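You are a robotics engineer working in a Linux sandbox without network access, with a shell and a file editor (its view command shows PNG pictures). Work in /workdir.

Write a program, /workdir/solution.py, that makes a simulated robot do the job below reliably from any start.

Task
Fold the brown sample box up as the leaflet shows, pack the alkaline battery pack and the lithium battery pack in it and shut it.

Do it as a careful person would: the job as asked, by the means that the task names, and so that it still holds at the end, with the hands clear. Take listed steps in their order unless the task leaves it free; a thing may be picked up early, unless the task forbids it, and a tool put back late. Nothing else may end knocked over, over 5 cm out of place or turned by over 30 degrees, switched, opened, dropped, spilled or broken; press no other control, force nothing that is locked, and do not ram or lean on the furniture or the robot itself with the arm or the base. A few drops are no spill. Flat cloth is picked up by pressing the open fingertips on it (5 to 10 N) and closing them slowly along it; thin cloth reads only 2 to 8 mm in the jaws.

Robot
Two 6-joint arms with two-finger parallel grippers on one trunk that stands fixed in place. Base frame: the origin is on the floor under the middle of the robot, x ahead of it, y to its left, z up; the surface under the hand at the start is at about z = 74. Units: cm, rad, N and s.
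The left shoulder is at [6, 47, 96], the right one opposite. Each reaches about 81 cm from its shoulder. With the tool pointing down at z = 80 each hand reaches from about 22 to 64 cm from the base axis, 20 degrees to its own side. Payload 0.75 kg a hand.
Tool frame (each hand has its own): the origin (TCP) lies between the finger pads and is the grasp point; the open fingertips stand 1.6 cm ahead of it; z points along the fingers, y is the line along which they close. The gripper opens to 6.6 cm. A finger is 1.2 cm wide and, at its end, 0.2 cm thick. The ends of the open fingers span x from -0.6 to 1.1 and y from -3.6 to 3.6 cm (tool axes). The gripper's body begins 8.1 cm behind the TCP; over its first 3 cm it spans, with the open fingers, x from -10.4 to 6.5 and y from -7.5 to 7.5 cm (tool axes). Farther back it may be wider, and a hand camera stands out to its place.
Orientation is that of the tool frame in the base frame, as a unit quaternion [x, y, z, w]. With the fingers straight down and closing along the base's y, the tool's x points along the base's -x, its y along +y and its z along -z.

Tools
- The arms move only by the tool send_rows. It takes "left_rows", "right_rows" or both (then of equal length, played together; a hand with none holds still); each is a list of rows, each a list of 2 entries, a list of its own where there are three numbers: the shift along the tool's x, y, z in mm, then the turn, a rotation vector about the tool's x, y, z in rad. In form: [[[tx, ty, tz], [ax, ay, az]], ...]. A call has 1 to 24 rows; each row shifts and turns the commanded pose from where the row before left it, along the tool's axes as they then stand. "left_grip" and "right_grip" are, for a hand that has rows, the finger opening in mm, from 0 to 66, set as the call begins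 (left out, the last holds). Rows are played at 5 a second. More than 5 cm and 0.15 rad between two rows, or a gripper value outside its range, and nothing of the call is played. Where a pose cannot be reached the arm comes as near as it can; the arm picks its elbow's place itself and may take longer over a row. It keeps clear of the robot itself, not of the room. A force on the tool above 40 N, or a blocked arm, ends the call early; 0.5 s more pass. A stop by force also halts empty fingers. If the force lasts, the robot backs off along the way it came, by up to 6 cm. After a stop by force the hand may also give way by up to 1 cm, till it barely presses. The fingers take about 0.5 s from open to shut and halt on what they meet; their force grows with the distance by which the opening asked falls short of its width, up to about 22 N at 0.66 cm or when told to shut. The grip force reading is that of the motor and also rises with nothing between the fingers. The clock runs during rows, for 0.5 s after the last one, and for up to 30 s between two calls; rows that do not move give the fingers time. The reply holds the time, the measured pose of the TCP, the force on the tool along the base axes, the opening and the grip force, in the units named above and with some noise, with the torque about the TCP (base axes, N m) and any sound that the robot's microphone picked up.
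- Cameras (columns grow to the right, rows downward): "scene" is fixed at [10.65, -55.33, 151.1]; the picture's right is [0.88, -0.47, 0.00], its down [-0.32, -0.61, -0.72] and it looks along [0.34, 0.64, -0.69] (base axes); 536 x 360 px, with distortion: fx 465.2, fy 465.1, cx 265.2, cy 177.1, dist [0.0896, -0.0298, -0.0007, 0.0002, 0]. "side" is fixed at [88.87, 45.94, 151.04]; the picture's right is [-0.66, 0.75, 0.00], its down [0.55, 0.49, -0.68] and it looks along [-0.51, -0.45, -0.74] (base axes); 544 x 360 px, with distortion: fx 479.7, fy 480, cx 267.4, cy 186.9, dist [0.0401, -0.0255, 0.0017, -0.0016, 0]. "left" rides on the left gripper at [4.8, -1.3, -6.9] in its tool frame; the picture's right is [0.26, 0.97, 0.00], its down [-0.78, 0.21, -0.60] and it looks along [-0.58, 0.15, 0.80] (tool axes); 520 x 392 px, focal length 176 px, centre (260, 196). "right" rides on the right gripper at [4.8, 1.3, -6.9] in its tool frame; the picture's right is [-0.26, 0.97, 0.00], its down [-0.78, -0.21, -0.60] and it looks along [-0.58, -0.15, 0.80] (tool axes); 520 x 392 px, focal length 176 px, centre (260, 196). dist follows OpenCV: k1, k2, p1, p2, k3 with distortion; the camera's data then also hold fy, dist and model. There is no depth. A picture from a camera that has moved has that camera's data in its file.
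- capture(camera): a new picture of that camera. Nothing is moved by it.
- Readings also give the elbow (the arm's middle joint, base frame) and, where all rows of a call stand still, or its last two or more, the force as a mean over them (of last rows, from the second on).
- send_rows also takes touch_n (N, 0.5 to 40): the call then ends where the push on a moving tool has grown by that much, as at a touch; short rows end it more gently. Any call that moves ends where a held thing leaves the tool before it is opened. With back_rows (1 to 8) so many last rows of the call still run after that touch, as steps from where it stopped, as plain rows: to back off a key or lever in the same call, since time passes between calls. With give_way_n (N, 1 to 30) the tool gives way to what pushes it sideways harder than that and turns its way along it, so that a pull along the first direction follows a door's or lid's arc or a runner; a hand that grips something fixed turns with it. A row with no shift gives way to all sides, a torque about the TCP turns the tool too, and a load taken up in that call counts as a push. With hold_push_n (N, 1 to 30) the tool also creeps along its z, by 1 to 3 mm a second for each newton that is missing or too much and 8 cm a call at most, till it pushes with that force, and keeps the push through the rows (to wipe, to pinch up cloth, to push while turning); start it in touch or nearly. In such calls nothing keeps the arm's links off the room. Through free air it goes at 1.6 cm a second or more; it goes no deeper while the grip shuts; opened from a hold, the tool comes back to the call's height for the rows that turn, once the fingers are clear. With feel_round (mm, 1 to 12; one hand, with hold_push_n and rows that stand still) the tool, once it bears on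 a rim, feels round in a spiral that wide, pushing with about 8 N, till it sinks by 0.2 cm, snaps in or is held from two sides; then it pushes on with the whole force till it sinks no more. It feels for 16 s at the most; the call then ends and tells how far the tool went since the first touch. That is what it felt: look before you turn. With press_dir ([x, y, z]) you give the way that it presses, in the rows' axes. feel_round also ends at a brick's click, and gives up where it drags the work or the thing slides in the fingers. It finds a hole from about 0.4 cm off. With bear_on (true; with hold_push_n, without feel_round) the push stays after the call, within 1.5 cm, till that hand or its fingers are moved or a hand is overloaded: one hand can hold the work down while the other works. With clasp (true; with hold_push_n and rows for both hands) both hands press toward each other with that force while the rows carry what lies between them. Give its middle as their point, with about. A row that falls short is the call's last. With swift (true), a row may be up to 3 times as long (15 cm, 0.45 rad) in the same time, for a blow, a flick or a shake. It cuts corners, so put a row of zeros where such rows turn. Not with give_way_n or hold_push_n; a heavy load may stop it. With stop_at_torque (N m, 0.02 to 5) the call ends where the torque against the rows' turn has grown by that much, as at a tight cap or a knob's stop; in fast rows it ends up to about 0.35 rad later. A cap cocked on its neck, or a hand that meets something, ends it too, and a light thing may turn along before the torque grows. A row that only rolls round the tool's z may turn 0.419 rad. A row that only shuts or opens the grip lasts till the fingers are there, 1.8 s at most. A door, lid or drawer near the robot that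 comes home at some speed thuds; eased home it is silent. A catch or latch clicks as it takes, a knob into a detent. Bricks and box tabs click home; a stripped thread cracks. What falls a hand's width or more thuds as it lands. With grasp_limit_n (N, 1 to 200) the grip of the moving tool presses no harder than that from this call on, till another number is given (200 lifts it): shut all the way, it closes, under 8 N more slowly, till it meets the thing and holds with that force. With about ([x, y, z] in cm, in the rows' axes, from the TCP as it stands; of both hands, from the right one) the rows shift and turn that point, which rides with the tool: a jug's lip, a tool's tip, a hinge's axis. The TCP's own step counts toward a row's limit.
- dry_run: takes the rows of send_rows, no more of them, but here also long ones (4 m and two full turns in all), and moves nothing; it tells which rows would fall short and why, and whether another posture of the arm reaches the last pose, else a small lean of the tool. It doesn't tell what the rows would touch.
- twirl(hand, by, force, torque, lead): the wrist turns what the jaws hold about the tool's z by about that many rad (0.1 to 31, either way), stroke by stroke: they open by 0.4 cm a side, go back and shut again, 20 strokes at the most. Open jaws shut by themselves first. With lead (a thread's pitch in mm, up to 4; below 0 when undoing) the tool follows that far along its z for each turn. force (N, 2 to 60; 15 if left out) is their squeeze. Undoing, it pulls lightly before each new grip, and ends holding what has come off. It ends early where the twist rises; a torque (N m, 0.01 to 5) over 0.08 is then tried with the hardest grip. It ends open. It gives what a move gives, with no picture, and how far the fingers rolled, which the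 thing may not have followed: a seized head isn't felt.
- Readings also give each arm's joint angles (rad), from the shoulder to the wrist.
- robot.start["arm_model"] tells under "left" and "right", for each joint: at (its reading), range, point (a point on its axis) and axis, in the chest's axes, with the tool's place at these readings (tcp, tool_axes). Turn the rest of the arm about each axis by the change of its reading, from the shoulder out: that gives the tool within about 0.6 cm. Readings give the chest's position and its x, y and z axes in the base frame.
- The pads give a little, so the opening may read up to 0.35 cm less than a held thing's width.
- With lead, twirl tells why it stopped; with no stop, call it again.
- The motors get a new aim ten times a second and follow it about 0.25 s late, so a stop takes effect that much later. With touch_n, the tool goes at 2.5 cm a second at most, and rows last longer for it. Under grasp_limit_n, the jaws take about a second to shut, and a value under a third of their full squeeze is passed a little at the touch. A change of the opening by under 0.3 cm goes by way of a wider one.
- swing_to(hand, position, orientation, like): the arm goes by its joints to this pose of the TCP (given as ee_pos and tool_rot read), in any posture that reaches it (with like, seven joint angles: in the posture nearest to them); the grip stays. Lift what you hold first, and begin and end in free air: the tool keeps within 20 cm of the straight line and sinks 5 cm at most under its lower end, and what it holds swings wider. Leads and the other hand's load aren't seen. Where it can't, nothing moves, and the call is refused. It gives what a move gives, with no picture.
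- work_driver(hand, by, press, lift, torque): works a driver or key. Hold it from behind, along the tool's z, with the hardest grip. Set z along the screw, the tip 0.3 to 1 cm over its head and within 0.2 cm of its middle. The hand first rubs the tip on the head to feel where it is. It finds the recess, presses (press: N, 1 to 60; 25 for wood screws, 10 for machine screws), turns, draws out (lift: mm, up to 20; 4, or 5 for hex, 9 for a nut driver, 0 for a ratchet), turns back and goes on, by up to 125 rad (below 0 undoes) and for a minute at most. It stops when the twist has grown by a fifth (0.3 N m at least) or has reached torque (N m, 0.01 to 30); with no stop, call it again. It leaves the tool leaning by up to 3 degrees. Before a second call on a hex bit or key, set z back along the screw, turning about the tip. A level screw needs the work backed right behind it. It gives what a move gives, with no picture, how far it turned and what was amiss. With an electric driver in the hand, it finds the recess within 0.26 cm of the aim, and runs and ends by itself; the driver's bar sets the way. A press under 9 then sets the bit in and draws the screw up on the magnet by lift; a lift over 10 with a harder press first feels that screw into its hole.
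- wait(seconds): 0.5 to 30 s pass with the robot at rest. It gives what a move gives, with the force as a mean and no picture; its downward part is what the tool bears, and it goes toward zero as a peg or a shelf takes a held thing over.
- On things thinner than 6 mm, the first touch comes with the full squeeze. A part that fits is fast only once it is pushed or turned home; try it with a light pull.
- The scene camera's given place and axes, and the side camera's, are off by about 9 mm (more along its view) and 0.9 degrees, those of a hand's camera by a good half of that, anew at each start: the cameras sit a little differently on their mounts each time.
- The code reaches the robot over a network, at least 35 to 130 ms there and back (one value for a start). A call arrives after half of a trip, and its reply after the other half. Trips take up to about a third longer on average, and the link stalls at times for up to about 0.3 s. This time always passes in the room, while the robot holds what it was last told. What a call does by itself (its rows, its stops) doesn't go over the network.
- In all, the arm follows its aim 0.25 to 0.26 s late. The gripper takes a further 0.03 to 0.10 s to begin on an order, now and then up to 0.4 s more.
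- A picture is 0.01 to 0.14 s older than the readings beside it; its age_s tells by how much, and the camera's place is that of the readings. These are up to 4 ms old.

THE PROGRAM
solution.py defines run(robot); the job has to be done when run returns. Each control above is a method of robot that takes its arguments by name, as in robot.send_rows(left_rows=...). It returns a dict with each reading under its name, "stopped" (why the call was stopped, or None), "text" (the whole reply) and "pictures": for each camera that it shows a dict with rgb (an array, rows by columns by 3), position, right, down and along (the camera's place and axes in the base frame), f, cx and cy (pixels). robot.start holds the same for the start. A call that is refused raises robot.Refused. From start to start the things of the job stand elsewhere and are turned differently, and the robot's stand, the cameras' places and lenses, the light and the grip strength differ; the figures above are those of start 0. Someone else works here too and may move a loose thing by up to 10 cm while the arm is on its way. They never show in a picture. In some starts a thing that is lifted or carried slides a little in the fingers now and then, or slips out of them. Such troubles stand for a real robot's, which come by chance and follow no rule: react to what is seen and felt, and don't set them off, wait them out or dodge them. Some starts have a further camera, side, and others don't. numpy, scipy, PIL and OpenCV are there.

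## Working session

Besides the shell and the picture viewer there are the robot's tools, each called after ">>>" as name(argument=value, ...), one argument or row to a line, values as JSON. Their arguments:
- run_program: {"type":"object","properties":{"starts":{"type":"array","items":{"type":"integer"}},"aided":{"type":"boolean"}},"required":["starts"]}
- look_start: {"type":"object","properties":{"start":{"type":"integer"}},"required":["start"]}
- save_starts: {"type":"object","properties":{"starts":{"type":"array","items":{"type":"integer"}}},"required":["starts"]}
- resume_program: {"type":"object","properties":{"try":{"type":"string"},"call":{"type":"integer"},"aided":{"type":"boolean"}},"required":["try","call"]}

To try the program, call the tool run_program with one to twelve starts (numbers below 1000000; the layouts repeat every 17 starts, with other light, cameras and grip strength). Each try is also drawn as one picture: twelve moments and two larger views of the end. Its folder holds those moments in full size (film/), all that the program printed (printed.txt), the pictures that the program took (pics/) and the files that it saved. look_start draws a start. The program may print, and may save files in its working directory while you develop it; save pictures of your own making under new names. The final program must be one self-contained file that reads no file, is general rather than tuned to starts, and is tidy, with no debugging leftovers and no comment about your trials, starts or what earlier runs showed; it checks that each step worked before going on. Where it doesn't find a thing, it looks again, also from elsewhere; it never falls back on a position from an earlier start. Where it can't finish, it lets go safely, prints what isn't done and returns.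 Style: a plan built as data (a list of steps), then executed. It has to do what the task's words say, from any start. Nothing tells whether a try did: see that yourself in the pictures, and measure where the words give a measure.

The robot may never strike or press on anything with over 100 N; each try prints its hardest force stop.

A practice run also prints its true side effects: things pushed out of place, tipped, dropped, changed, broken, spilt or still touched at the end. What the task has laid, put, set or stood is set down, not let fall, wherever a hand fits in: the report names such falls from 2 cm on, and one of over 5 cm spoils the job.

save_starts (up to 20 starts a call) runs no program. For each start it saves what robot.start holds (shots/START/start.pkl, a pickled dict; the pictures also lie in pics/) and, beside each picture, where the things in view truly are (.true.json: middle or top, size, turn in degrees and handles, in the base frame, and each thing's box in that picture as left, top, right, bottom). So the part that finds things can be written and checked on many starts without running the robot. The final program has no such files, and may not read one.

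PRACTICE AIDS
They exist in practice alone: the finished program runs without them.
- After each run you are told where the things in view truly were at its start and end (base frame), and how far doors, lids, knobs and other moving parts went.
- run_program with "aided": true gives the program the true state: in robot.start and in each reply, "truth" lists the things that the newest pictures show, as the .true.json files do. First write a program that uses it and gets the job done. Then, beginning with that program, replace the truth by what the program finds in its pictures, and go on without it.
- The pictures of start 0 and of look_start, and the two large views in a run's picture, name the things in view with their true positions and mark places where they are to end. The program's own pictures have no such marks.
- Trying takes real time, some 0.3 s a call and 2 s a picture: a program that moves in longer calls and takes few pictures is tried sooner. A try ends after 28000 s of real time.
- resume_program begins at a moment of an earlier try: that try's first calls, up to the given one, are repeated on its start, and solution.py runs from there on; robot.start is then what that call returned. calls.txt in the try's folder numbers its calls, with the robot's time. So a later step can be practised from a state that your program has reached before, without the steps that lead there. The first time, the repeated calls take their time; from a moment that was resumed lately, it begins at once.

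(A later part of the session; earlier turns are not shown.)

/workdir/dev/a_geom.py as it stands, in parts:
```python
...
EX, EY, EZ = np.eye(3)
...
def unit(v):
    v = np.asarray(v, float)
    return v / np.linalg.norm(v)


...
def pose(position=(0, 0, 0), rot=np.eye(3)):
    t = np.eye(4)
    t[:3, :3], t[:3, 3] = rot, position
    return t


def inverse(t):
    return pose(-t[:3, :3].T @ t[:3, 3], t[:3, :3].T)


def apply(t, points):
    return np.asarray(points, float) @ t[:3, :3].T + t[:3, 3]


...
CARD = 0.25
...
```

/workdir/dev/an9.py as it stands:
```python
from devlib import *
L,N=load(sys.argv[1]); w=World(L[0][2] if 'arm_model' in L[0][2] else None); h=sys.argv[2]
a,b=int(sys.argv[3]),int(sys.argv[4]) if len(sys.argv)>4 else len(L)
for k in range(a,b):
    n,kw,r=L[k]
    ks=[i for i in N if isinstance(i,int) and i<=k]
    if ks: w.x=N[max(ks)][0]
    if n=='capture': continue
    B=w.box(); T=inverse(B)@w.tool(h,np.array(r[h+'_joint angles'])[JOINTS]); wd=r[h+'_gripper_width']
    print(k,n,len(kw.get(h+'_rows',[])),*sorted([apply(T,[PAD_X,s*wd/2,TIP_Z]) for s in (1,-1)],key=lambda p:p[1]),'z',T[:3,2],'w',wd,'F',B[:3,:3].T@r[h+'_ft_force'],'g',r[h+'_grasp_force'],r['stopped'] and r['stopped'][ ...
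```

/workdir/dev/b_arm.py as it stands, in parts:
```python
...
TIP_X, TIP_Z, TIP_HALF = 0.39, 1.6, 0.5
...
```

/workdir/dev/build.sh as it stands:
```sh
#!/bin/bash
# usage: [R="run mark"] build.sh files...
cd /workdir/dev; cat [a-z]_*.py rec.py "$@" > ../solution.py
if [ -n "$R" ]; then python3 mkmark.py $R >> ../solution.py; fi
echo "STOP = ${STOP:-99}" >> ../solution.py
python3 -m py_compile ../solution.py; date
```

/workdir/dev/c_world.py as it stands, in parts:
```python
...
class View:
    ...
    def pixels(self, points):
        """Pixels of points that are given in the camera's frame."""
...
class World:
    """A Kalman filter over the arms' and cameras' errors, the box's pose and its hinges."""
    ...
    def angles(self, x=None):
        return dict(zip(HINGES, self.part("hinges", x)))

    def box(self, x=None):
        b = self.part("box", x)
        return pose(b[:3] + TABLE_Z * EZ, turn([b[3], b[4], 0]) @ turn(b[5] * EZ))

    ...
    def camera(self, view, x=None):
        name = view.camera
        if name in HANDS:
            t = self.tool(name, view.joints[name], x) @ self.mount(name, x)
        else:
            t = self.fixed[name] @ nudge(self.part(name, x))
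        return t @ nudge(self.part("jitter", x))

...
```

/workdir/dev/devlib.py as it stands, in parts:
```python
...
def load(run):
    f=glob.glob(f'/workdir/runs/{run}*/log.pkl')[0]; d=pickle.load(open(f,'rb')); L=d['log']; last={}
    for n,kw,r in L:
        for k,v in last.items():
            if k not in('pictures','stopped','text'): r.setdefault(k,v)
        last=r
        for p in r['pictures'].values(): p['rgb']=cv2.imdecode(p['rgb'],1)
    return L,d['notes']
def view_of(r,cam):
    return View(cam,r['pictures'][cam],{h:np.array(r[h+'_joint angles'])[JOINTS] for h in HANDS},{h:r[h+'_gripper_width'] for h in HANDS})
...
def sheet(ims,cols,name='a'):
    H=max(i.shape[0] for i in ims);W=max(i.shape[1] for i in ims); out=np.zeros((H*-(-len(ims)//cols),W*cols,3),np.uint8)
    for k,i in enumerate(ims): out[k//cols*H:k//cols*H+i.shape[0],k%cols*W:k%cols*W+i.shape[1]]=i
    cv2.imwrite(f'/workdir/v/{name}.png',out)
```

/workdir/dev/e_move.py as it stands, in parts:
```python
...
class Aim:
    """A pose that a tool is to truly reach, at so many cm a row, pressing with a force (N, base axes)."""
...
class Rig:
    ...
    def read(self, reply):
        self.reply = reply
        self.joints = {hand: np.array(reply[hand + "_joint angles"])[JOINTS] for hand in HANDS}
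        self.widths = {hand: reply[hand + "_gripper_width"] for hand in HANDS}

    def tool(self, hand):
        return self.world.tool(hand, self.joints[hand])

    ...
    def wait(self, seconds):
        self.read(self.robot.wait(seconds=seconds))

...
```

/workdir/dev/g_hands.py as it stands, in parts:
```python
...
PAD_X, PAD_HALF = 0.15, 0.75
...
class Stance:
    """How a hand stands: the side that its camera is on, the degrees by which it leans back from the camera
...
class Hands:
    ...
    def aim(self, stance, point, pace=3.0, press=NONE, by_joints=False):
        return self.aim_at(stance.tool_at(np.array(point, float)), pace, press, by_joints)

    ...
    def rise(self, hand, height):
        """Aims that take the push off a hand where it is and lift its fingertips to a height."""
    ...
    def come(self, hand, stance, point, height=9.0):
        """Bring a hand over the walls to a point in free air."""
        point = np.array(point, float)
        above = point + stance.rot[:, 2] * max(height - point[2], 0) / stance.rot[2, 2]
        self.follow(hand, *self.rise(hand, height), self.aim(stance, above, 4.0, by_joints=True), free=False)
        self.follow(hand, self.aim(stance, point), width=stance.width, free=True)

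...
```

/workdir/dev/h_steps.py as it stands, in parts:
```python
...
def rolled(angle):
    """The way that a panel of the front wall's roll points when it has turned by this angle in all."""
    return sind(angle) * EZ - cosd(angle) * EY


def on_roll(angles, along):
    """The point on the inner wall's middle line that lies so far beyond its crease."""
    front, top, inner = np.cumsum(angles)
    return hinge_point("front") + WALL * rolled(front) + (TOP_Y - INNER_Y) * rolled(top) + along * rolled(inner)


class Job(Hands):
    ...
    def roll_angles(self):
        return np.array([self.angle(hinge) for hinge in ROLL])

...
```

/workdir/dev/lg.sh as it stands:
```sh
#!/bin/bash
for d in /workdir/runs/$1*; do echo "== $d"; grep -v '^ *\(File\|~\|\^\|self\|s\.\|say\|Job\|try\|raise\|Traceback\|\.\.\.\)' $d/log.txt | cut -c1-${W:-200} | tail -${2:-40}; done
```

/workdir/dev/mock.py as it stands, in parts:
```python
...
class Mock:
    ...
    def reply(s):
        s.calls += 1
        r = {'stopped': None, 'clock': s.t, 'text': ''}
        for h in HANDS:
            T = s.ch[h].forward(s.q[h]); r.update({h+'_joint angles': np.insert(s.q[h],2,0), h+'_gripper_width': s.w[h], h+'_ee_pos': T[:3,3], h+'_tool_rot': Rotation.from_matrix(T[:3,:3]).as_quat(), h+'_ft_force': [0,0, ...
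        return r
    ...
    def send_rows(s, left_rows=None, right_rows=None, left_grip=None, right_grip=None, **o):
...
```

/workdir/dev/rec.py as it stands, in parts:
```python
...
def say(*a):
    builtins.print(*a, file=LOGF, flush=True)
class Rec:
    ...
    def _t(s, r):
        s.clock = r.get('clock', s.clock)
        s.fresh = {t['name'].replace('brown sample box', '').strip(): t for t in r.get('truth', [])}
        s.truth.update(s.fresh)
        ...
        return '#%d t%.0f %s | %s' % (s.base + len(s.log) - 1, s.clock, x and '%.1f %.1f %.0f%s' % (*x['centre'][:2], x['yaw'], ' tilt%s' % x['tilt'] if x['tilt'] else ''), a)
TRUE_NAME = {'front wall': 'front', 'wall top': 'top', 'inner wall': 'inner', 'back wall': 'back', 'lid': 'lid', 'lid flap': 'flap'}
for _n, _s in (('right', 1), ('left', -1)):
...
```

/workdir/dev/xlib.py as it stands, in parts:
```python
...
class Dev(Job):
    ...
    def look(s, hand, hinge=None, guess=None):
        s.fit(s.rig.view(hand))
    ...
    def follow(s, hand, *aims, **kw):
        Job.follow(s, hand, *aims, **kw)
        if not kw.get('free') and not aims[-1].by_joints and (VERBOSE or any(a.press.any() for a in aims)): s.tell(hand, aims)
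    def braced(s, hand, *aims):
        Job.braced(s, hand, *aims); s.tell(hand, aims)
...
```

```bash
cd /workdir/dev; cat d_fit.py b_arm.py; python3 an9.py 037 left 24 48
```

```text
# ---------------------------------------------------------------- seeing the box

GRID = 20


def flat_labels():
    """A map of the flat blank: which panel lies at each place, or -1."""
    labels = np.full((50 * GRID, 28 * GRID), -1, np.int32)
    for i, outline in [(i, PANELS[n][3]) for i, n in enumerate(NAMES)] + [(-1, slot) for slot in SLOTS]:
        corners = np.round(((np.array(outline) + [14, 18]) * GRID - 0.5) * 16).astype(np.int32)
        cv2.fillPoly(labels, [corners], i, shift=4)
    return labels


LABELS = flat_labels()


def label_at(points):
    cells = np.clip(np.nan_to_num((points[..., :2] + [14, 18]) * GRID), 0, [28 * GRID - 1, 50 * GRID - 1]).astype(int)
    return LABELS[cells[..., 1], cells[..., 0]]


def blank_edges():
    """Points along all panels' edges: place, tangent, outward way, panel, and the panel joined there or -1."""
    rows = []
    for i, name in enumerate(NAMES):
        for outline in [PANELS[name][3]] + (SLOTS if name == "floor" else []):
            corners = np.c_[np.array(outline, float), np.zeros(len(outline))]
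            for a, b in zip(corners, np.roll(corners, -1, 0)):
                count = int(np.linalg.norm(b - a) / 0.4)
                for share in (np.arange(count) + 0.5) / max(count, 1) if count > 1 else ():
                    point, tangent = a + share * (b - a), unit(b - a)
                    out = np.cross(tangent, EZ)
                    out = -out if label_at(point + 0.1 * out) == i else out
                    rows.append((point, tangent, out, i, label_at(point + 0.1 * out)))
    return [np.array(column) for column in zip(*rows)]


EDGE_POINTS, EDGE_TANGENTS, EDGE_OUT, EDGE_PANEL, EDGE_JOINED = blank_edges()
CARRIED_BY = np.array([[hinge in lineage(name) for hinge in HINGES] for name in NAMES])


def first_hit(poses, eye, points):
    """For rays from the eye through points: the first panel hit (or -1), and how far along (1 at the point)."""
    panel, share = np.full(len(points), -1), np.full(len(points), np.inf)
    for i, name in enumerate(NAMES):
        back = inverse(poses[name])
        origin, rays = apply(back, eye), (points - eye) @ back[:3, :3].T
        face = CARD if origin[2] > CARD / 2 else 0
        t = (face - origin[2]) / np.where(np.abs(rays[:, 2]) < 1e-9, 1e-9, rays[:, 2])
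        hit = (t > 0) & (t < share) & (label_at(origin + t[:, None] * rays) == i)
        panel[hit], share[hit] = i, t[hit]
    return panel, share


def gripper_hulls(width):
    """Convex pieces that cover a gripper, in its tool frame: two fingers, the body and its bracket."""
    def slab(xs, ys, z):
        return [(x, y, z) for x in xs for y in ys]
    fingers = [slab((-0.15, 0.9), (s * width / 2, s * (width / 2 + 0.2)), TIP_Z)
               + slab((-2.3, 2.1), (s * width / 2, s * (width / 2 + 2.8)), -4.0)
               + slab((-2.3, 2.1), (s * width / 2, s * (width / 2 + 2.8)), -8.1) for s in (1, -1)]
    body = slab((-4, 4), (-7.5, 7.5), -8.1) + slab((-4, 4), (-7.5, 7.5), -11) + slab((-4, 4), (-3, 3), -22)
    bracket = slab((-10.4, -4), (-2.5, 2.5), -7.5) + slab((-10.4, -4), (-2.5, 2.5), -13)
    return [np.array(piece) for piece in fingers + [body, bracket]]


def robot_mask(world, view, margin=4):
    """The part of a picture that the grippers and forearms may cover."""
    mask = np.zeros(view.grey.shape, np.uint8)
    to_camera = inverse(world.camera(view))
    cube = np.array([(x, y, z) for x in (-1, 1) for y in (-1, 1) for z in (-1, 1)])
    for hand in HANDS:
        hulls = gripper_hulls(view.widths[hand])
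        if hand == view.camera:
            pieces = [apply(inverse(world.mount(hand)), hull) for hull in hulls[:2]]
        else:
            tool = to_camera @ world.tool(hand, view.joints[hand])
            joints = apply(to_camera, world.chains[hand].links(view.joints[hand])[1])
            pieces = [apply(tool, hull) for hull in hulls]
            pieces += [np.vstack([joints[a] + 3.5 * cube, joints[b] + 3.5 * cube]) for a, b in ((1, 2), (2, 4))]
        for piece in pieces:
            dense = np.concatenate([(piece[:, None] * t + piece * (1 - t)).reshape(-1, 3) for t in (0, 0.15, 0.3, 0.5)])
            dense = dense[dense[:, 2] > 1]
            if len(dense):
                outline = cv2.convexHull(np.clip(view.pixels(dense), -3000, 3000).round().astype(np.int32))
                cv2.fillConvexPoly(mask, outline, 1)
    return cv2.dilate(mask, np.ones((2 * margin + 1,) * 2))


class Edges:
    """The box's edges that a view should show in a given state."""

    def __init__(self, world, view, x, mask, only=None):
        self.view, self.mask = view, mask
        self.to_camera = inverse(world.camera(view, x)) @ world.box(x)
        self.poses = poses = panel_poses(world.angles(x))
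        eye = inverse(self.to_camera)[:3, 3]
        stack = np.array([poses[name] for name in NAMES])
        height = ((eye - stack[:, :3, 3]) * stack[:, :3, 2]).sum(1) - CARD / 2
        keep = EDGE_JOINED < EDGE_PANEL
        if only is not None:
            keep &= CARRIED_BY[EDGE_PANEL, HINGES.index(only)] & (EDGE_JOINED != NAMES.index(PANELS[only][0]))
        panel, joined = EDGE_PANEL[keep], EDGE_JOINED[keep]
        rots = stack[panel, :3, :3]
        flat = EDGE_POINTS[keep] + CARD * (height[panel] > 0)[:, None] * EZ
        points, tangents, out = (np.einsum("nij,nj->ni", rots, v) for v in (flat, EDGE_TANGENTS[keep], EDGE_OUT[keep]))
        points += stack[panel, :3, 3]
        pixels, normals = edge_normals(view, self.to_camera, points, tangents, out)
        distance = np.linalg.norm(points - eye, axis=1)
        depth = apply(self.to_camera, points)[:, 2]
        across = np.cross(tangents, (points - eye) / distance[:, None])
        across *= np.sign((across * out).sum(1))[:, None] / (np.linalg.norm(across, axis=1)[:, None] + 1e-9)
        beyond, beyond_at = first_hit(poses, eye, points + 0.2 * across)
        front_at = first_hit(poses, eye, points - 0.05 * across)[1]
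        seen = (depth > 3) & view.inside(pixels) & (sample(mask, pixels) == 0)
        seen &= (np.minimum(front_at, beyond_at) > 1 - 0.6 / distance)
        bend = (rots[:, :, 2] * stack[joined, :3, 2]).sum(1)
        crease = (joined >= 0) & (bend > cosd(12)) & (height[panel] > 0)
        kind = np.where(crease, CREASE, np.where(beyond < 0, OUTLINE, SEAM))
        self.points, self.pixels, self.normals, self.panel, self.kind, self.depth = (
            a[seen] for a in (points, pixels, normals, panel, kind, depth))

    def strength(self, offsets):
        """How well the picture shows each edge at these offsets along its normal; 1 is barely."""
        view, normals = self.view, self.normals[:, None]
        line = self.pixels[:, None] + normals * offsets[:, None]
        step = np.abs(sample(view.grey, line - normals) - sample(view.grey, line + normals))
        brown = sample(view.warmth, line - 2.5 * normals) > 0.33 * (sample(view.grey, line - 2.5 * normals) + 10)
        outline = (sample(view.warmth, line - normals) - sample(view.warmth, line + normals)) * brown
        wide = np.clip(0.3 * view.lens["f"] / self.depth, 1.5, 6)[:, None, None] * normals
        valley = np.minimum(sample(view.grey, line - wide), sample(view.grey, line + wide)) - sample(view.grey, line)
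        kind = self.kind[:, None]
        strength = np.where(kind == OUTLINE, outline / 9, np.where(kind == CREASE, valley / 3, step / 5))
        return strength * view.inside(line) * (sample(self.mask, line) == 0)

    def jacobian(self, world, x):
        """How each edge moves along its normal with the state."""
        view, jac = self.view, np.zeros((len(self.points), len(x)))
        in_camera = apply(self.to_camera, self.points)
        pull = np.stack([((view.pixels(in_camera + 1e-3 * e) - self.pixels) * self.normals).sum(1) / 1e-3
                         for e in np.eye(3)], 1) @ self.to_camera[:3, :3]
        wrench = np.c_[pull, np.cross(self.points, pull)]
        keys = ["box", "jitter", view.camera] + [(view.camera, k) for k in ("offsets", "sag") if view.camera in HANDS]
        back = inverse(self.to_camera)
        for i in np.concatenate([world.index[key] for key in keys]):
            y = x + 1e-5 * (np.arange(len(x)) == i)
            moved = back @ inverse(world.camera(view, y)) @ world.box(y)
            jac[:, i] = wrench @ np.r_[moved[:3, 3], moved[2, 1], moved[0, 2], moved[1, 0]] / 1e-5
        for k, name in enumerate(HINGES):
            t = self.poses[name]
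            axis = t[:3, :3] @ PANELS[name][2]
            twist = np.r_[np.cross(apply(t, hinge_point(name)), axis), axis] * np.pi / 180
            jac[:, world.index["hinges"][k]] = wrench @ twist * CARRIED_BY[self.panel, k]
        return jac


OUTLINE, CREASE, SEAM = range(3)


def fit_box(world, view, x=None):
    """Fit the model to a picture. Gives the state, its covariance and the share of the edges that were found."""
    world.reset(world.index["jitter"], 0, world.spreads["jitter"])
    mask = robot_mask(world, view)
    x = world.x.copy() if x is None else x
    cov, share = world.cov, 0.0
    for limit in (30, 24, 16, 10, 6, 4, 3, 2.5):
        edges = Edges(world, view, x, mask)
        if len(edges.points) < 25:
            return x, cov, 0.0
        jac = edges.jacobian(world, x)
        doubt = np.sqrt(np.einsum("ni,ij,nj->n", jac, world.cov, jac))
        reach = np.clip(2.5 * doubt, 2.5, limit)
        offsets = np.arange(-limit, limit + 0.01, 0.25)
        strength = np.minimum(edges.strength(offsets), np.inf if limit < 8 else 4)
        strength = strength * (np.abs(offsets) <= reach[:, None]) * (1 - 0.4 * (offsets / reach[:, None]) ** 2 * (limit > 4))
        miss = -offsets[strength.argmax(1)]
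        found = (strength.max(1) > 1) & (np.abs(miss) < reach - 0.2) & ((edges.kind == OUTLINE) | (reach < 8))
        spread = np.hypot(1.2, 0.15 * view.lens["f"] / edges.depth) * np.where(edges.kind == OUTLINE, 1, 1.5)
        residuals = miss
        for _ in range(3):
            weights = found / spread ** 2 / (1 + (residuals / np.maximum(reach / 4, 0.8)) ** 2)
            new, cov = world.step(x, jac, miss, weights)
            residuals = miss + jac @ (new - x)
        x = new
        sure = edges.kind == OUTLINE
        share = (found & (np.abs(residuals) < 1.5))[sure].sum() / max(sure.sum(), 20)
    return x, cov, share


# ---------------------------------------------------------------- the arms

JOINTS = [0, 1, 3, 4, 5, 6]
TIP_X, TIP_Z, TIP_HALF = 0.39, 1.6, 0.5


class Chain:
    """Kinematics of one arm, as its motors read."""

    def __init__(self, start, hand):
        model = start["arm_model"][hand]
        chest = pose(start["chest position"], Rotation.from_matrix(np.transpose(start["chest axes"])).as_matrix())
        self.at = np.array(model["at"])[JOINTS]
        self.low, self.high = np.array(model["range"])[JOINTS].T
        self.points = apply(chest, np.array(model["point"])[JOINTS])
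        self.axes = np.array([unit(a) for a in np.array(model["axis"])[JOINTS]]) @ chest[:3, :3].T
        self.tool = chest @ pose(model["tcp"], Rotation.from_matrix(np.transpose(model["tool_axes"])).as_matrix())

    def links(self, q):
        """The tool's pose, and each joint's place and axis."""
        t, points, axes = np.eye(4), [], []
        for point, axis, angle in zip(self.points, self.axes, q - self.at):
            points.append(apply(t, point))
            axes.append(t[:3, :3] @ axis)
            t = t @ about(point, axis * angle)
        return t @ self.tool, np.array(points), np.array(axes)

    def forward(self, q):
        return self.links(q)[0]

    def weight_levers(self, q):
        """How hard the arm's own weight bears on each joint; about 1 at the shoulder at full reach."""
        tool, points, axes = self.links(q)
        middles = (points[1] + points[2]) / 2, (points[2] + points[4]) / 2, (points[4] + tool[:3, 3]) / 2
        levers = np.zeros(6)
        for middle, last in zip(middles, (1, 2, 5)):
            levers[:last + 1] += (np.cross(middle - points, -EZ) * axes).sum(1)[:last + 1] / 120
        return levers

    def solve(self, target, q):
        """Joint angles near q for a tool pose, and by how much they miss it."""
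        scale = np.array([1, 1, 1, 20, 20, 20])
        for _ in range(60):
            tool, points, axes = self.links(q)
            miss = gap(tool, target) * scale
            if np.linalg.norm(miss) < 0.005:
                break
            jac = np.hstack([np.cross(axes, tool[:3, 3] - points), 20 * axes]).T
            step = np.linalg.solve(jac.T @ jac + 0.5 * np.eye(6), jac.T @ miss)
            q = np.clip(q + step * min(1, 0.3 / np.abs(step).max()), self.low + 0.06, self.high - 0.06)
        return q, np.linalg.norm(miss)


24 send_rows 13 [  0.15 -17.12   7.75] [  0.15 -12.61  11.74] z [ 0.    0.66 -0.75] w 6.02 F [-8.66  5.27 -6.  ] g 0.2 None []
25 send_rows 2 [  0.13 -13.82   6.05] [  0.13 -11.52   8.1 ] z [-0.    0.66 -0.75] w 3.09 F [ 6.55 -5.95  3.5 ] g 0.1 None []
27 send_rows 10 [-0.06 -8.71  3.08] [-0.05 -6.4   5.19] z [-0.    0.67 -0.74] w 3.13 F [ 5.1  -6.88  6.6 ] g 0.1 None []
28 send_rows 2 [ 0.   -8.08  2.97] [-0.   -5.75  5.1 ] z [-0.    0.68 -0.74] w 3.16 F [ 5.66 -9.69  6.  ] g 0.9 None []
29 send_rows 6 [-0.07 -8.14  2.88] [-0.09 -5.31  4.22] z [-0.    0.43 -0.9 ] w 3.13 F [ 5.42 -5.78  6.1 ] g 1.2 None []
30 send_rows 5 [-0.11 -8.2   2.73] [-0.12 -5.12  3.28] z [-0.    0.18 -0.98] w 3.13 F [ 6.37 -8.9  13.6 ] g 0.1 None []
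31 send_rows 3 [ 0.44 -8.16  1.07] [ 0.45 -5.03  1.07] z [ 0.01 -0.   -1.  ] w 3.13 F [ 5.21 -6.38  5.6 ] g 1.0 None []
32 send_rows 4 [ 0.34 -8.3   1.01] [ 0.35 -4.87  1.03] z [ 0.  0. -1.] w 3.43 F [-5.67  8.59  1.1 ] g 0.7 stopped in row 4 (left hand):  []
33 send_rows 1 [ 0.35 -7.73  1.07] [ 0.37 -5.62  1.07] z [ 0.  0. -1.] w 2.11 F [-2.88  8.15 -7.9 ] g 3.5 None []
34 send_rows 4 [ 0.33 -7.65  1.2 ] [ 0.35 -5.92  1.21] z [ 0.    0.01 -1.  ] w 1.73 F [-3.31  6.25 -0.2 ] g 14.2 None []
35 send_rows 5 [ 0.16 -7.54  0.94] [ 0.17 -6.72  0.94] z [-0.  0. -1.] w 0.82 F [1.31 0.28 7.5 ] g 29.1 None []
36 wait 0 [ 0.16 -7.54  0.94] [ 0.17 -6.72  0.94] z [-0.  0. -1.] w 0.82 F [ 1.5  -0.32  8.1 ] g 29.4 None []
37 send_rows 4 [ 0.19 -9.27  0.79] [ 0.24 -5.26  0.79] z [-0.  0. -1.] w 4.01 F [-4.22  5.56  0.4 ] g 0.0 None []
38 send_rows 4 [-0.08 -8.9   8.05] [-0.03 -4.89  8.11] z [-0.01  0.01 -1.  ] w 4.01 F [ 0.3 -0.  -6.3] g 0.1 None []
40 send_rows 15 [ 1.78 -7.07  8.27] [-2.23 -7.01  8.35] z [-0.01  0.28 -0.96] w 4.01 F [-8.69 11.11 -3.99] g 0.0 None []
41 send_rows 1 [ 2.4  -7.03  7.18] [-2.63 -7.01  7.21] z [-0.    0.27 -0.96] w 5.03 F [ 3.2 -3.3  2.3] g 0.2 None []
43 send_rows 8 [ 2.56 -7.58  4.15] [-2.47 -7.53  4.16] z [ 0.    0.25 -0.97] w 5.03 F [-5.29  5.5  17.6 ] g 0.3 None []
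44 wait 0 [ 2.53 -7.55  4.22] [-2.5  -7.5   4.24] z [-0.    0.25 -0.97] w 5.03 F [-4.49  4.9  17.9 ] g 0.2 None []
45 send_rows 8 [ 2.39 -8.42 10.09] [-2.64 -8.33 10.17] z [-0.01  0.27 -0.96] w 5.03 F [-8.19  9.31 -3.09] g 0.2 None []
47 send_rows 0 [ 2.42 -8.46 10.21] [-2.61 -8.36 10.28] z [-0.01  0.27 -0.96] w 5.03 F [-6.08  7.92 -4.3 ] g 0.0 None []
```

```bash
cd /workdir/dev; cat > t4.py <<'E'
from devlib import *
L,N=load(sys.argv[1]); w=World(L[0][2])
ims=[]
for k,(n,kw,r) in enumerate(L):
    if n!='capture' or k not in N or 'left' not in r['pictures']: continue
    v=view_of(r,'left'); w.x=N[k][0]
    C=inverse(w.box())@w.camera(v); a=w.angles()
    if abs(a['front'])>5: continue
    print(k,C[:3,3])
    if len(sys.argv)>2 and str(k) in sys.argv[2:]:
        S=50
        xs,ys=np.meshgrid(np.arange(-9,9,1/S),np.arange(-4,-17,-1/S))
        P=np.stack([xs,ys,0*xs+CARD],-1)
        px=v.pixels(apply(inverse(C),P)).astype(np.float32)
        im=cv2.remap(v.lens['rgb'][...,::-1],px[...,0],px[...,1],cv2.INTER_CUBIC)
        for y in (-7.65,-11.35,-12.05,-15.42,-15.7,-7.13,-6.65):
            for x in (-8.5,-4.5,0,4.5,8.5):
                cv2.line(im,(int((x-.15+9)*S),int((-4-y)*S)),(int((x+.15+9)*S),int((-4-y)*S)),(255,0,0),1)
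        ims.append(im)
if ims: sheet(ims,2)
E
python3 t4.py 029
```

```text
12 [ 11.35 -11.4   12.11]
14 [ 10.72 -10.94  12.54]
20 [ -7.26 -11.    12.53]
22 [ -6.59 -10.91  13.1 ]
32 [  4.42 -13.66  14.07]
```

```bash
cd /workdir/dev; python3 t4.py 021; python3 t4.py 029 12 32
```

```text
10 [-8.82 -8.49 11.17]
28 [13.22 -8.26 10.36]
45 [ -9.64 -11.36  12.4 ]
52 [ -9.54 -10.81  13.52]
60 [ 13.13 -11.1   12.41]
67 [ 13.47 -10.94  13.07]
71 [ 15.88 -11.24  14.48]
76 [14.31 -9.37 15.36]
79 [ 15.44 -11.43  14.31]
12 [ 11.35 -11.4   12.11]
14 [ 10.72 -10.94  12.54]
20 [ -7.26 -11.    12.53]
22 [ -6.59 -10.91  13.1 ]
32 [  4.42 -13.66  14.07]
```

View /workdir/v/a.png

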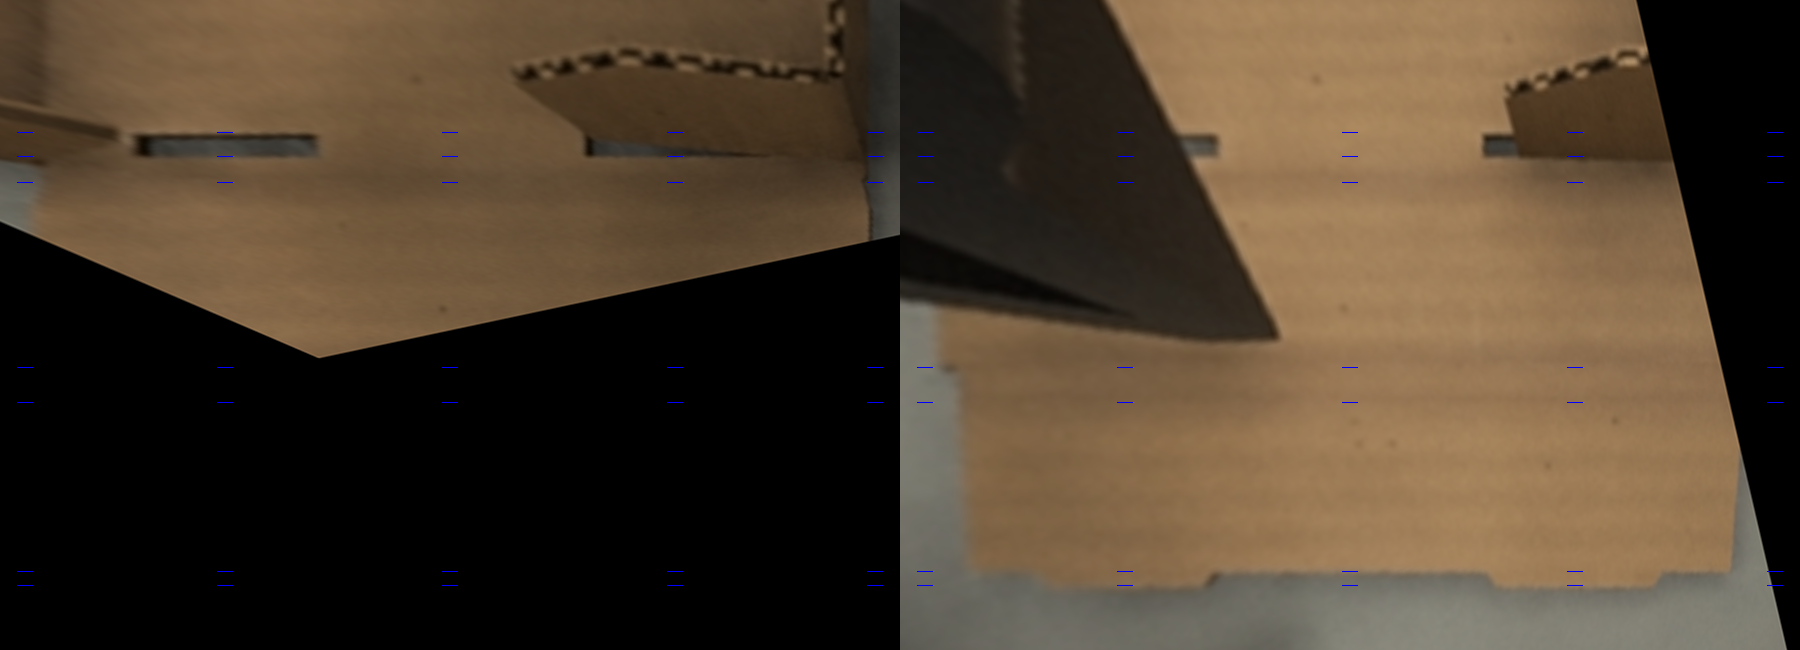

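```bash
cd /workdir/dev; cat > t5.py <<'E'
from devlib import *
import json, collections
d=collections.defaultdict(list)
for f in glob.glob('/workdir/shots/*/pics/*.true.json'):
    J=json.load(open(f)); J=J if isinstance(J,list) else J['things']
    T={t['name'].replace('brown sample box','').strip():t for t in J}
    if '' not in T: continue
    b=T['']; 
    for n in ('front wall','wall top','inner wall','back wall','lid','lid flap'):
        if n in T:
            t=T[n]; ax=unit(t['axis']); y=np.cross(EZ,ax)
            d[n].append([ (np.array(t['pivot'])-b['centre'])@y,(np.array(t['centre'])-t['pivot'])@y, *( [(np.array(t['handles'][0])-t['pivot'])@y] if 'handles' in t else [])])
for n in d: print(n,len(d[n]),np.round(np.mean(d[n],0),3).tolist(),np.std(d[n],0))
L,N=load('037')
for k in (34,35,36,37,38,39,43,44):
    for t in L[k][2].get('truth',[]):
        if t['name'][-10:] in('inner wall','x wall top','front wall'): print(k,{a:b for a,b in t.items() if a not in('box','moves','shut_open','axis')})
E
python3 t5.py
```

```text
front wall 60 [7.661, 1.855] [0.04 0.05]
wall top 64 [11.366, 0.354] [0.04 0.05]
inner wall 44 [12.035, 1.839, 2.839] [0.03 0.04 0.05]
back wall 68 [7.654, 1.869] [0.04 0.05]
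lid 68 [11.357, 7.157] [0.04 0.04]
lid flap 36 [25.658, 1.42, 2.101] [0.03 0.04 0.04]
34 {'name': 'brown sample box inner wall', 'centre': [37.0, 5.5, 76.6], 'handles': [[37.0, 5.2, 75.6]], 'pivot': [37.0, 6.0, 78.3], 'now': 84.4}
34 {'name': 'brown sample box front wall', 'centre': [37.0, 6.6, 76.4], 'pivot': [37.0, 6.6, 74.5], 'now': 88.1}
34 {'name': 'brown sample box wall top', 'centre': [37.0, 6.3, 78.3], 'pivot': [37.0, 6.7, 78.2], 'now': 80.9}
35 {'name': 'brown sample box inner wall', 'centre': [37.1, 5.9, 76.2], 'handles': [[37.1, 5.9, 75.2]], 'pivot': [37.1, 5.9, 78.1], 'now': 109.0}
35 {'name': 'brown sample box front wall', 'centre': [37.1, 6.6, 76.0], 'pivot': [37.1, 6.6, 74.1], 'now': 89.9}
35 {'name': 'brown sample box wall top', 'centre': [37.1, 6.2, 78.0], 'pivot': [37.1, 6.6, 77.8], 'now': 71.2}
36 {'name': 'brown sample box inner wall', 'centre': [37.1, 5.9, 76.2], 'handles': [[37.1, 5.9, 75.2]], 'pivot': [37.1, 5.9, 78.1], 'now': 108.9}
36 {'name': 'brown sample box front wall', 'centre': [37.1, 6.6, 76.0], 'pivot': [37.1, 6.6, 74.1], 'now': 89.9}
36 {'name': 'brown sample box wall top', 'centre': [37.1, 6.2, 78.0], 'pivot': [37.1, 6.6, 77.8], 'now': 71.3}
37 {'name': 'brown sample box front wall', 'centre': [37.1, 6.6, 76.0], 'pivot': [37.1, 6.6, 74.2], 'now': 89.5}
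37 {'name': 'brown sample box inner wall', 'centre': [37.1, 5.9, 76.3], 'handles': [[37.1, 5.8, 75.3]], 'pivot': [37.1, 5.9, 78.1], 'now': 107.4}
37 {'name': 'brown sample box wall top', 'centre': [37.1, 6.3, 78.0], 'pivot': [37.1, 6.6, 77.9], 'now': 70.2}
38 {'name': 'brown sample box wall top', 'centre': [37.1, 6.2, 78.0], 'pivot': [37.1, 6.6, 77.9], 'now': 70.2}
38 {'name': 'brown sample box inner wall', 'centre': [37.1, 5.9, 76.3], 'handles': [[37.1, 5.8, 75.3]], 'pivot': [37.1, 5.9, 78.1], 'now': 107.3}
38 {'name': 'brown sample box front wall', 'centre': [37.1, 6.6, 76.0], 'pivot': [37.1, 6.6, 74.2], 'now': 89.5}
39 {'name': 'brown sample box wall top', 'centre': [37.1, 6.2, 78.0], 'pivot': [37.1, 6.6, 77.9], 'now': 70.2}
39 {'name': 'brown sample box inner wall', 'centre': [37.1, 5.9, 76.3], 'handles': [[37.1, 5.8, 75.3]], 'pivot': [37.1, 5.9, 78.1], 'now': 107.3}
39 {'name': 'brown sample box front wall', 'centre': [37.1, 6.6, 76.0], 'pivot': [37.1, 6.6, 74.2], 'now': 89.5}
43 {'name': 'brown sample box wall top', 'centre': [37.1, 6.2, 78.0], 'pivot': [37.1, 6.6, 77.8], 'now': 70.5}
43 {'name': 'brown sample box inner wall', 'centre': [37.1, 5.8, 76.3], 'handles': [[37.1, 5.8, 75.3]], 'pivot': [37.1, 5.9, 78.1], 'now': 106.6}
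43 {'name': 'brown sample box front wall', 'centre': [37.1, 6.6, 76.0], 'pivot': [37.1, 6.5, 74.1], 'now': 89.4}
44 {'name': 'brown sample box wall top', 'centre': [37.1, 6.2, 78.0], 'pivot': [37.1, 6.6, 77.8], 'now': 70.6}
44 {'name': 'brown sample box inner wall', 'centre': [37.1, 5.8, 76.3], 'handles': [[37.1, 5.8, 75.3]], 'pivot': [37.1, 5.9, 78.1], 'now': 106.3}
44 {'name': 'brown sample box front wall', 'centre': [37.1, 6.6, 76.0], 'pivot': [37.1, 6.5, 74.1], 'now': 89.4}
```

```bash
cd /workdir/dev; cat mkmark.py; cat > x11.py <<'E'
def tab(s, tag=''):
    T = s.r.truth; a = [T[n]['now'] for n in ('front wall', 'wall top', 'inner wall')]; p = on_roll(a, 3.82)
    fresh = all(n in s.r.fresh for n in ('front wall', 'wall top', 'inner wall'))
    h = s.bow; B = s.world.box(); t = inverse(B) @ s.rig.tool(h); wd = s.rig.widths[h]
    say('   TAB', tag, '#%d t%.0f' % (s.r.base + len(s.r.log) - 1, s.r.clock), a, 'sum %.1f end y %.3f z %.3f' % (sum(a), p[1], p[2]), 'pz', T['front wall']['pivot'][2], 'w', wd, 'g', s.rig.reply[h + '_grasp_force'],
        'tip', apply(t, [PAD_X, 0, TIP_Z]), 'F', B[:3, :3].T @ s.rig.reply[h + '_ft_force'], '' if fresh else 'stale')
def lock2(self):
    hand, start = self.bow, self.roll_angles()
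    rolling = Stance(self.near, 0, -42 * EY, 3.1, EY)
    first = on_roll(start, 2.4) - 0.15 * rolled(sum(start) + 90)
    away = -rolled(sum(start) + 90)
    def astride(lean, outer, width, z, down, inward, pace=0.4):
        return self.aim(Stance(self.near, 0, -lean * EY, width, -EY), (0, outer, z), pace, inward * EY - down * EZ)
    self.come(hand, rolling, first + 1.8 * away + 2 * EZ, 11)
    self.look(hand)
    self.braced(hand, self.aim(rolling, first + 1.5 * away), self.aim(rolling, first, 0.6), astride(42, -9.0, 3.1, 2.85, 1, 4, 0.6))
    self.braced(hand, astride(42, -8.3, 3.1, 2.8, 1, 4))
    self.braced(hand, astride(25, -8.25, 3.1, 2.9, 5, 2, 0.6))
    self.braced(hand, astride(10, -8.15, 3.1, 2.6, 9, 1, 0.6))
    self.braced(hand, astride(0, -8.1, 3.1, 1.9, 10, 1, 0.6)); tab(self)
    for width, z in ((2.6, 1.3), (2.2, 1.0), (1.8, 0.8), (1.45, 0.6), (1.1, 0.45)):
        self.follow(hand, *[astride(0, -7.85, width, z, 10, 0)] * 4, width=width); tab(self, width)
    def still(n, **kw):
        self.rig.read(self.r.send_rows(**{hand + '_rows': [[[0, 0, 0], [0, 0, 0]]] * n}, **kw))
    for f in (10, 12, 14, 16, 18, 20, 22, 200, 16, 12, 9, 6, 4, 2, 1):
        still(6, grasp_limit_n=f, **{hand + '_grip': 0}); tab(self, 'f%d' % f)
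    still(3, grasp_limit_n=200, **{hand + '_grip': 0}); tab(self)
    self.follow(hand, *[Aim(self.rig.tool(hand), 1.0, -4 * EZ)] * 3, width=4); tab(self)
    self.follow(hand, *self.rise(hand, 6)); tab(self)
    stance = Stance(self.near, 0, width=0.0)
    self.follow(hand, self.aim(stance, (0, -7.0, 5.5)), width=0); tab(self)
    for f in (0, 10, 17, 24, 30, 36):
        self.follow(hand, self.aim(stance, (0, -7.0, 4.15), 0.5, -f * EZ)); tab(self, 'p%d' % f)
    self.follow(hand, *self.rise(hand, 7)); tab(self)
    self.look(hand)
def run2(s):
    lock2(s); s.rig.wait(20); tab(s)
E
R="037 14" ./build.sh xlib.py x11.py
```

```text
from devlib import *
import base64
d=pickle.load(open(glob.glob(f'/workdir/runs/{sys.argv[1]}*/log.pkl')[0],'rb')); N=d['notes']; key=sys.argv[2]
if ('mark',key) in N: m=N['mark',key]
else:
    L,N=load(sys.argv[1]); k=int(key); st=dict(L[0][2]); w=World(st)
    st['pictures']={c:{a:v for a,v in p.items() if a!='rgb'} for c,p in st['pictures'].items()}
    cmd={h:w.chains[h].forward(np.array(st[h+'_joint angles'])[JOINTS]) for h in HANDS}; T={}
    for n,kw,r in L[:k+1]:
        T.update({t['name'].replace('brown sample box', '').strip(): t for t in r.get('truth', [])})
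        if n=='swing_to': cmd[kw['hand']]=pose(kw['position'],Rotation.from_quat(kw['orientation']).as_matrix())
        if n=='send_rows':
            for h in HANDS:
                for a,b in kw.get(h+'_rows',[]): cmd[h]=cmd[h]@pose(np.array(a)/10,turn(np.array(b)))
    x,cov=N[max(i for i in N if isinstance(i,int) and i<=k)]
    m={'start':st,'x':x,'cov':cov,'call':k,'truth':T}
    for h in HANDS: m[h]={'command':cmd[h]}
print('RESUME = %r'%base64.b64encode(pickle.dumps(m))); print('resume at call',m['call'],file=sys.stderr)
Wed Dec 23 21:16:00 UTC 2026resume at call 200
```

>>> resume_program(
  try="037_start6",
  call=200,
  aided=true,
)

```text
start 6: the program ran to its end; ended at 512 s after 30 calls; force stops 1, the hardest at 40 N; side effects: sample box is still touched; picture: runs/038_start6/film.png
truly, at the start (base frame, cm): brown sample box middle [43.4, -2.2, 74.1], turned -176.0 degrees; alkaline battery pack middle [34.4, 30.0, 74.9], turned 106.0 degrees; brown sample box inside top [43.4, -2.4, 74.3], turned -176.0 degrees; lithium battery pack middle [49.7, 22.7, 74.9], turned 64.0 degrees; brown sample box right side middle [33.4, -2.9, 74.1], turned to 0.0 degrees (shut 90.0, open 0.0); brown sample box right front ear middle [32.7, 6.6, 74.1], turned to 0.0 degrees (shut 90.0, open 0.0); brown sample box right back ear middle [34.1, -12.3, 74.1], turned to 0.0 degrees (shut 90.0, open 0.0); brown sample box front wall middle [42.7, 7.3, 74.1], turned to -0.0 degrees (shut 90.0, open 0.0); brown sample box back wall middle [44.1, -11.7, 74.1], turned to -0.0 degrees (shut 90.0, open 0.0); brown sample box wall top middle [42.6, 9.5, 74.1], turned to 0.0 degrees (shut 90.0, open 0.0); brown sample box inner wall middle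 [42.4, 11.6, 74.1], turned to 0.0 degrees (shut 90.0, open 0.0); brown sample box left side middle [53.4, -1.5, 74.1], turned to 0.0 degrees (shut 90.0, open 0.0); brown sample box right lid wing middle [35.7, -21.6, 74.1], turned to 0.0 degrees (shut 90.0, open 0.0); yellow t-shirt middle [61.5, 42.0, 75.1], its own corners (two of the hem, then the upper outer ends) [[73.5, 44.4, 75.3], [73.3, 37.8, 74.9], [64.7, 35.0, 74.9], [64.8, 49.2, 75.1]], the middle of its top edge [74.0, 42.2, 74.8], 27% lying open; brown sample box lid middle [44.8, -20.7, 74.1], turned to -0.0 degrees (shut 90.0, open 0.0); brown sample box left front ear middle [52.7, 8.1, 74.1], turned to 0.0 degrees (shut 90.0, open 0.0)
truly, at the end (base frame, cm): brown sample box middle [37.2, -1.1, 74.1], turned -179.0 degrees; alkaline battery pack middle [34.4, 30.0, 74.9], turned 106.0 degrees; brown sample box inside top [37.2, -1.3, 74.3], turned -179.0 degrees; lithium battery pack middle [49.7, 22.7, 74.9], turned 64.0 degrees; brown sample box front wall middle [37.0, 6.5, 76.0], turned to 89.4 degrees (shut 90.0, open 0.0); brown sample box inner wall middle [37.1, 5.8, 76.2], turned to 101.7 degrees (shut 90.0, open 0.0); brown sample box wall top middle [37.1, 6.2, 77.9], turned to 76.9 degrees (shut 90.0, open 0.0); brown sample box back wall middle [37.3, -10.7, 74.2], turned to 0.4 degrees (shut 90.0, open 0.0); brown sample box right front ear middle [31.2, 6.1, 75.9], turned to 89.5 degrees (shut 90.0, open 0.0); brown sample box left front ear middle [43.0, 6.3, 76.1], turned to 89.4 degrees (shut 90.0, open 0.0); brown sample box right back ear middle [31.3, -8.5, 75.9], turned to 90.5 degrees (shut 90.0, open 0.0); brown sample box left back ear middle [43.4, -8.5, 76.1], turned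 to 85.0 degrees (shut 90.0, open 0.0); brown sample box right side middle [29.1, -1.3, 76.0], turned to 91.9 degrees (shut 90.0, open 0.0); brown sample box left side middle [45.4, -1.0, 76.0], turned to 87.9 degrees (shut 90.0, open 0.0); brown sample box lid middle [37.5, -19.7, 74.2], turned to -0.4 degrees (shut 90.0, open 0.0); brown sample box left lid wing middle [46.5, -19.8, 74.2], turned to 1.0 degrees (shut 90.0, open 0.0)
truly, parts that move: brown sample box right side turns from 90 (shut) to 0 (open) degrees: 0 at the start, 0 to 92.2 on the way, 91.9 at the end; brown sample box right front ear turns from 90 (shut) to 0 (open) degrees: 0 at the start, 0 to 92.3 on the way, 89.5 at the end; brown sample box right back ear turns from 90 (shut) to 0 (open) degrees: 0 at the start, 0 to 90.6 on the way, 90.5 at the end; brown sample box front wall turns from 90 (shut) to 0 (open) degrees: -0 at the start, -0 to 90.7 on the way, 89.4 at the end; brown sample box back wall turns from 90 (shut) to 0 (open) degrees: -0 at the start, -0 to 0.4 on the way, 0.4 at the end; brown sample box wall top turns from 90 (shut) to 0 (open) degrees: 0 at the start, 0 to 98.8 on the way, 76.9 at the end; brown sample box inner wall turns from 90 (shut) to 0 (open) degrees: 0 at the start, 0 to 106.3 on the way, 101.7 at the end; brown sample box left side turns from 90 (shut) to 0 (open) degrees: 0 at the start, 0 to 92.2 on the way, 87.9 at the end
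on the tool passed its limit at 40 N (the readings are from after the stop); the commanded pose is now the measured one
```

```bash
cd /workdir/dev; W=220 ./lg.sh 038 400 | grep -v '^   look' | grep 'TAB\|!!\|Fail'
```

```text
   TAB  #208 t476 [88.5, 98.8, 49.9] sum 237.2 end y -4.983 z 0.524 pz 74.1 w 3.16 g 1.1 tip [ 0.4  -6.49  1.15] F [ 6.17 -8.    6.1 ] 
   TAB 2.6 #209 t477 [88.1, 98.2, 52.7] sum 239.0 end y -5.109 z 0.472 pz 74.1 w 2.69 g 0.7 tip [ 0.35 -6.42  0.94] F [ 4.15 -3.37  4.3 ] 
   TAB 2.2 #210 t479 [88.2, 98.2, 57.3] sum 243.7 end y -5.378 z 0.321 pz 74.1 w 2.31 g 3.5 tip [ 0.27 -6.55  0.92] F [-6.04  9.6   3.4 ] 
   TAB 1.8 #211 t480 [88.1, 90.4, 69.1] sum 247.6 end y -5.617 z 0.310 pz 74.1 w 2.04 g 15.1 tip [ 0.31 -6.64  0.97] F [-5.51 11.39  4.8 ] 
   TAB 1.45 #212 t482 [88.4, 81.9, 82.3] sum 252.6 end y -5.921 z 0.296 pz 74.1 w 1.77 g 17.3 tip [ 0.36 -6.76  0.89] F [-0.99  6.31 22.2 ] 
   TAB 1.1 #213 t484 [89.0, 71.3, 101.9] sum 262.2 end y -6.537 z 0.276 pz 74.1 w 1.29 g 9.7 tip [ 0.29 -6.93  0.71] F [ 5.04 -3.99 17.8 ] 
   TAB f10 #214 t486 [89.1, 71.0, 102.4] sum 262.5 end y -6.551 z 0.275 pz 74.1 w 1.29 g 9.8 tip [ 0.34 -7.    0.4 ] F [ 3.2  -0.56 15.  ] 
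   TAB f12 #215 t488 [89.1, 70.7, 102.9] sum 262.7 end y -6.566 z 0.277 pz 74.1 w 1.26 g 12.2 tip [ 0.28 -7.    0.35] F [-3.85  8.56 18.2 ] 
   TAB f14 #216 t489 [89.2, 70.7, 103.2] sum 263.1 end y -6.585 z 0.273 pz 74.1 w 1.22 g 12.3 tip [ 0.3  -7.03  0.3 ] F [-3.68  6.96 19.3 ] 
   TAB f16 #217 t491 [89.2, 70.6, 103.4] sum 263.2 end y -6.592 z 0.273 pz 74.1 w 1.22 g 16.0 tip [ 0.3  -7.03  0.3 ] F [-1.51  4.72 17.3 ] 
   TAB f18 #218 t493 [89.2, 70.6, 103.6] sum 263.4 end y -6.606 z 0.272 pz 74.1 w 1.22 g 15.4 tip [ 0.3  -7.03  0.3 ] F [-1.42  4.22 16.2 ] 
   TAB f20 #219 t495 [89.3, 70.5, 104.4] sum 264.2 end y -6.652 z 0.266 pz 74.1 w 1.16 g 18.3 tip [ 0.28 -7.03  0.38] F [-0.81  4.71 18.4 ] 
   TAB f22 #220 t496 [89.3, 70.5, 104.5] sum 264.3 end y -6.659 z 0.265 pz 74.1 w 1.16 g 18.0 tip [ 0.27 -7.01  0.38] F [-1.32  4.32 18.1 ] 
   TAB f200 #221 t498 [90.7, 73.6, 106.3] sum 270.6 end y -6.971 z 0.194 pz 74.1 w 0.88 g 32.9 tip [ 0.32 -7.15  0.33] F [-0.76  2.01 20.  ] 
   TAB f16 #222 t500 [90.4, 74.6, 105.4] sum 270.4 end y -6.975 z 0.186 pz 74.1 w 0.88 g 16.6 tip [ 0.28 -7.18  0.33] F [ 1.13  1.58 19.5 ] 
   TAB f12 #223 t502 [90.1, 75.0, 105.0] sum 270.1 end y -6.974 z 0.185 pz 74.1 w 0.92 g 13.3 tip [ 0.22 -7.13  0.38] F [ 6.29 -7.31 17.8 ] 
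   TAB f9 #224 t503 [89.9, 75.3, 104.7] sum 269.9 end y -6.973 z 0.184 pz 74.1 w 0.92 g 10.0 tip [ 0.25 -7.16  0.38] F [ 6.38 -7.61 16.9 ] 
   TAB f6 #225 t505 [89.6, 75.7, 104.2] sum 269.5 end y -6.965 z 0.183 pz 74.1 w 0.92 g 6.8 tip [ 0.26 -7.15  0.38] F [ 2.89 -1.05 18.1 ] 
   TAB f4 #226 t507 [89.6, 75.9, 104.1] sum 269.6 end y -6.971 z 0.180 pz 74.1 w 0.95 g 3.7 tip [ 0.25 -7.17  0.41] F [ 7.09 -6.92 15.6 ] 
   TAB f2 #227 t509 [89.6, 75.9, 104.0] sum 269.5 end y -6.965 z 0.180 pz 74.1 w 0.95 g 3.8 tip [ 0.28 -7.2   0.3 ] F [ 6.3  -6.51 18.  ] 
   TAB f1 #228 t510 [89.6, 76.1, 103.8] sum 269.5 end y -6.964 z 0.178 pz 74.1 w 0.95 g 3.2 tip [ 0.29 -7.19  0.3 ] F [ 2.88 -1.65 18.8 ] 
   TAB  #229 t512 [90.2, 76.8, 103.8] sum 270.8 end y -7.008 z 0.163 pz 74.1 w 0.82 g 33.3 tip [ 0.25 -7.22  0.3 ] F [ 3.37 -2.16 18.8 ] 
  !! 230 stops so far: 1, the hardest at 40 N
  !! 230 stopped in row 2 (left hand): the force on the tool passed its limit at 40 N (the readings are from after the 
<run_path>.Failed: a move was stopped: stopped in row 2 (left hand): the force on the tool passed its limit at 40 N (the readings are from after the stop); the commanded pose is now the measured one
```

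```bash
cd /workdir/dev; python3 - <<'E'
s=open('x11.py').read()
a=s.index("    for width, z in ((2.6"); b=s.index("def run2")
s=s[:a]+'''    for width, z in ((2.2, 1.2), (1.5, 1.0), (0, 1.0)):
        self.follow(hand, *[astride(0, -7.6, width, z, 6, 0)] * 4, width=width); tab(self, width)
    def still(n, **kw):
        self.rig.read(self.r.send_rows(**{hand + '_rows': [[[0, 0, 0], [0, 0, 0]]] * n}, **kw))
    self.follow(hand, astride(0, -7.3, 0, 0.9, 13, 0)); tab(self)
    for f in (14, 9, 5, 2):
        still(6, grasp_limit_n=f, **{hand + '_grip': 0}); tab(self, 'f%d' % f)
    self.follow(hand, Aim(self.rig.tool(hand), 1.0), Aim(pose(0.3 * EZ) @ self.rig.tool(hand), 1.0)); tab(self)
    still(4, grasp_limit_n=200, **{hand + '_grip': 30}); tab(self)
    self.follow(hand, *self.rise(hand, 5.5)); tab(self)
    stance = Stance(self.near, 0, width=0.0)
    self.follow(hand, self.aim(stance, (0, -7.0, 5.2)), width=0); tab(self)
    for f in (0, 8, 14, 20, 26):
        self.follow(hand, self.aim(stance, (0, -7.0, 4.15), 0.5, -f * EZ)); tab(self, 'p%d' % f)
    self.follow(hand, *self.rise(hand, 7)); tab(self)
    self.look(hand)
'''+s[b:]
open('x11.py','w').write(s)
E
R="037 14" ./build.sh xlib.py x11.py
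```

```text
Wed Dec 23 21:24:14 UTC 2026resume at call 200
```

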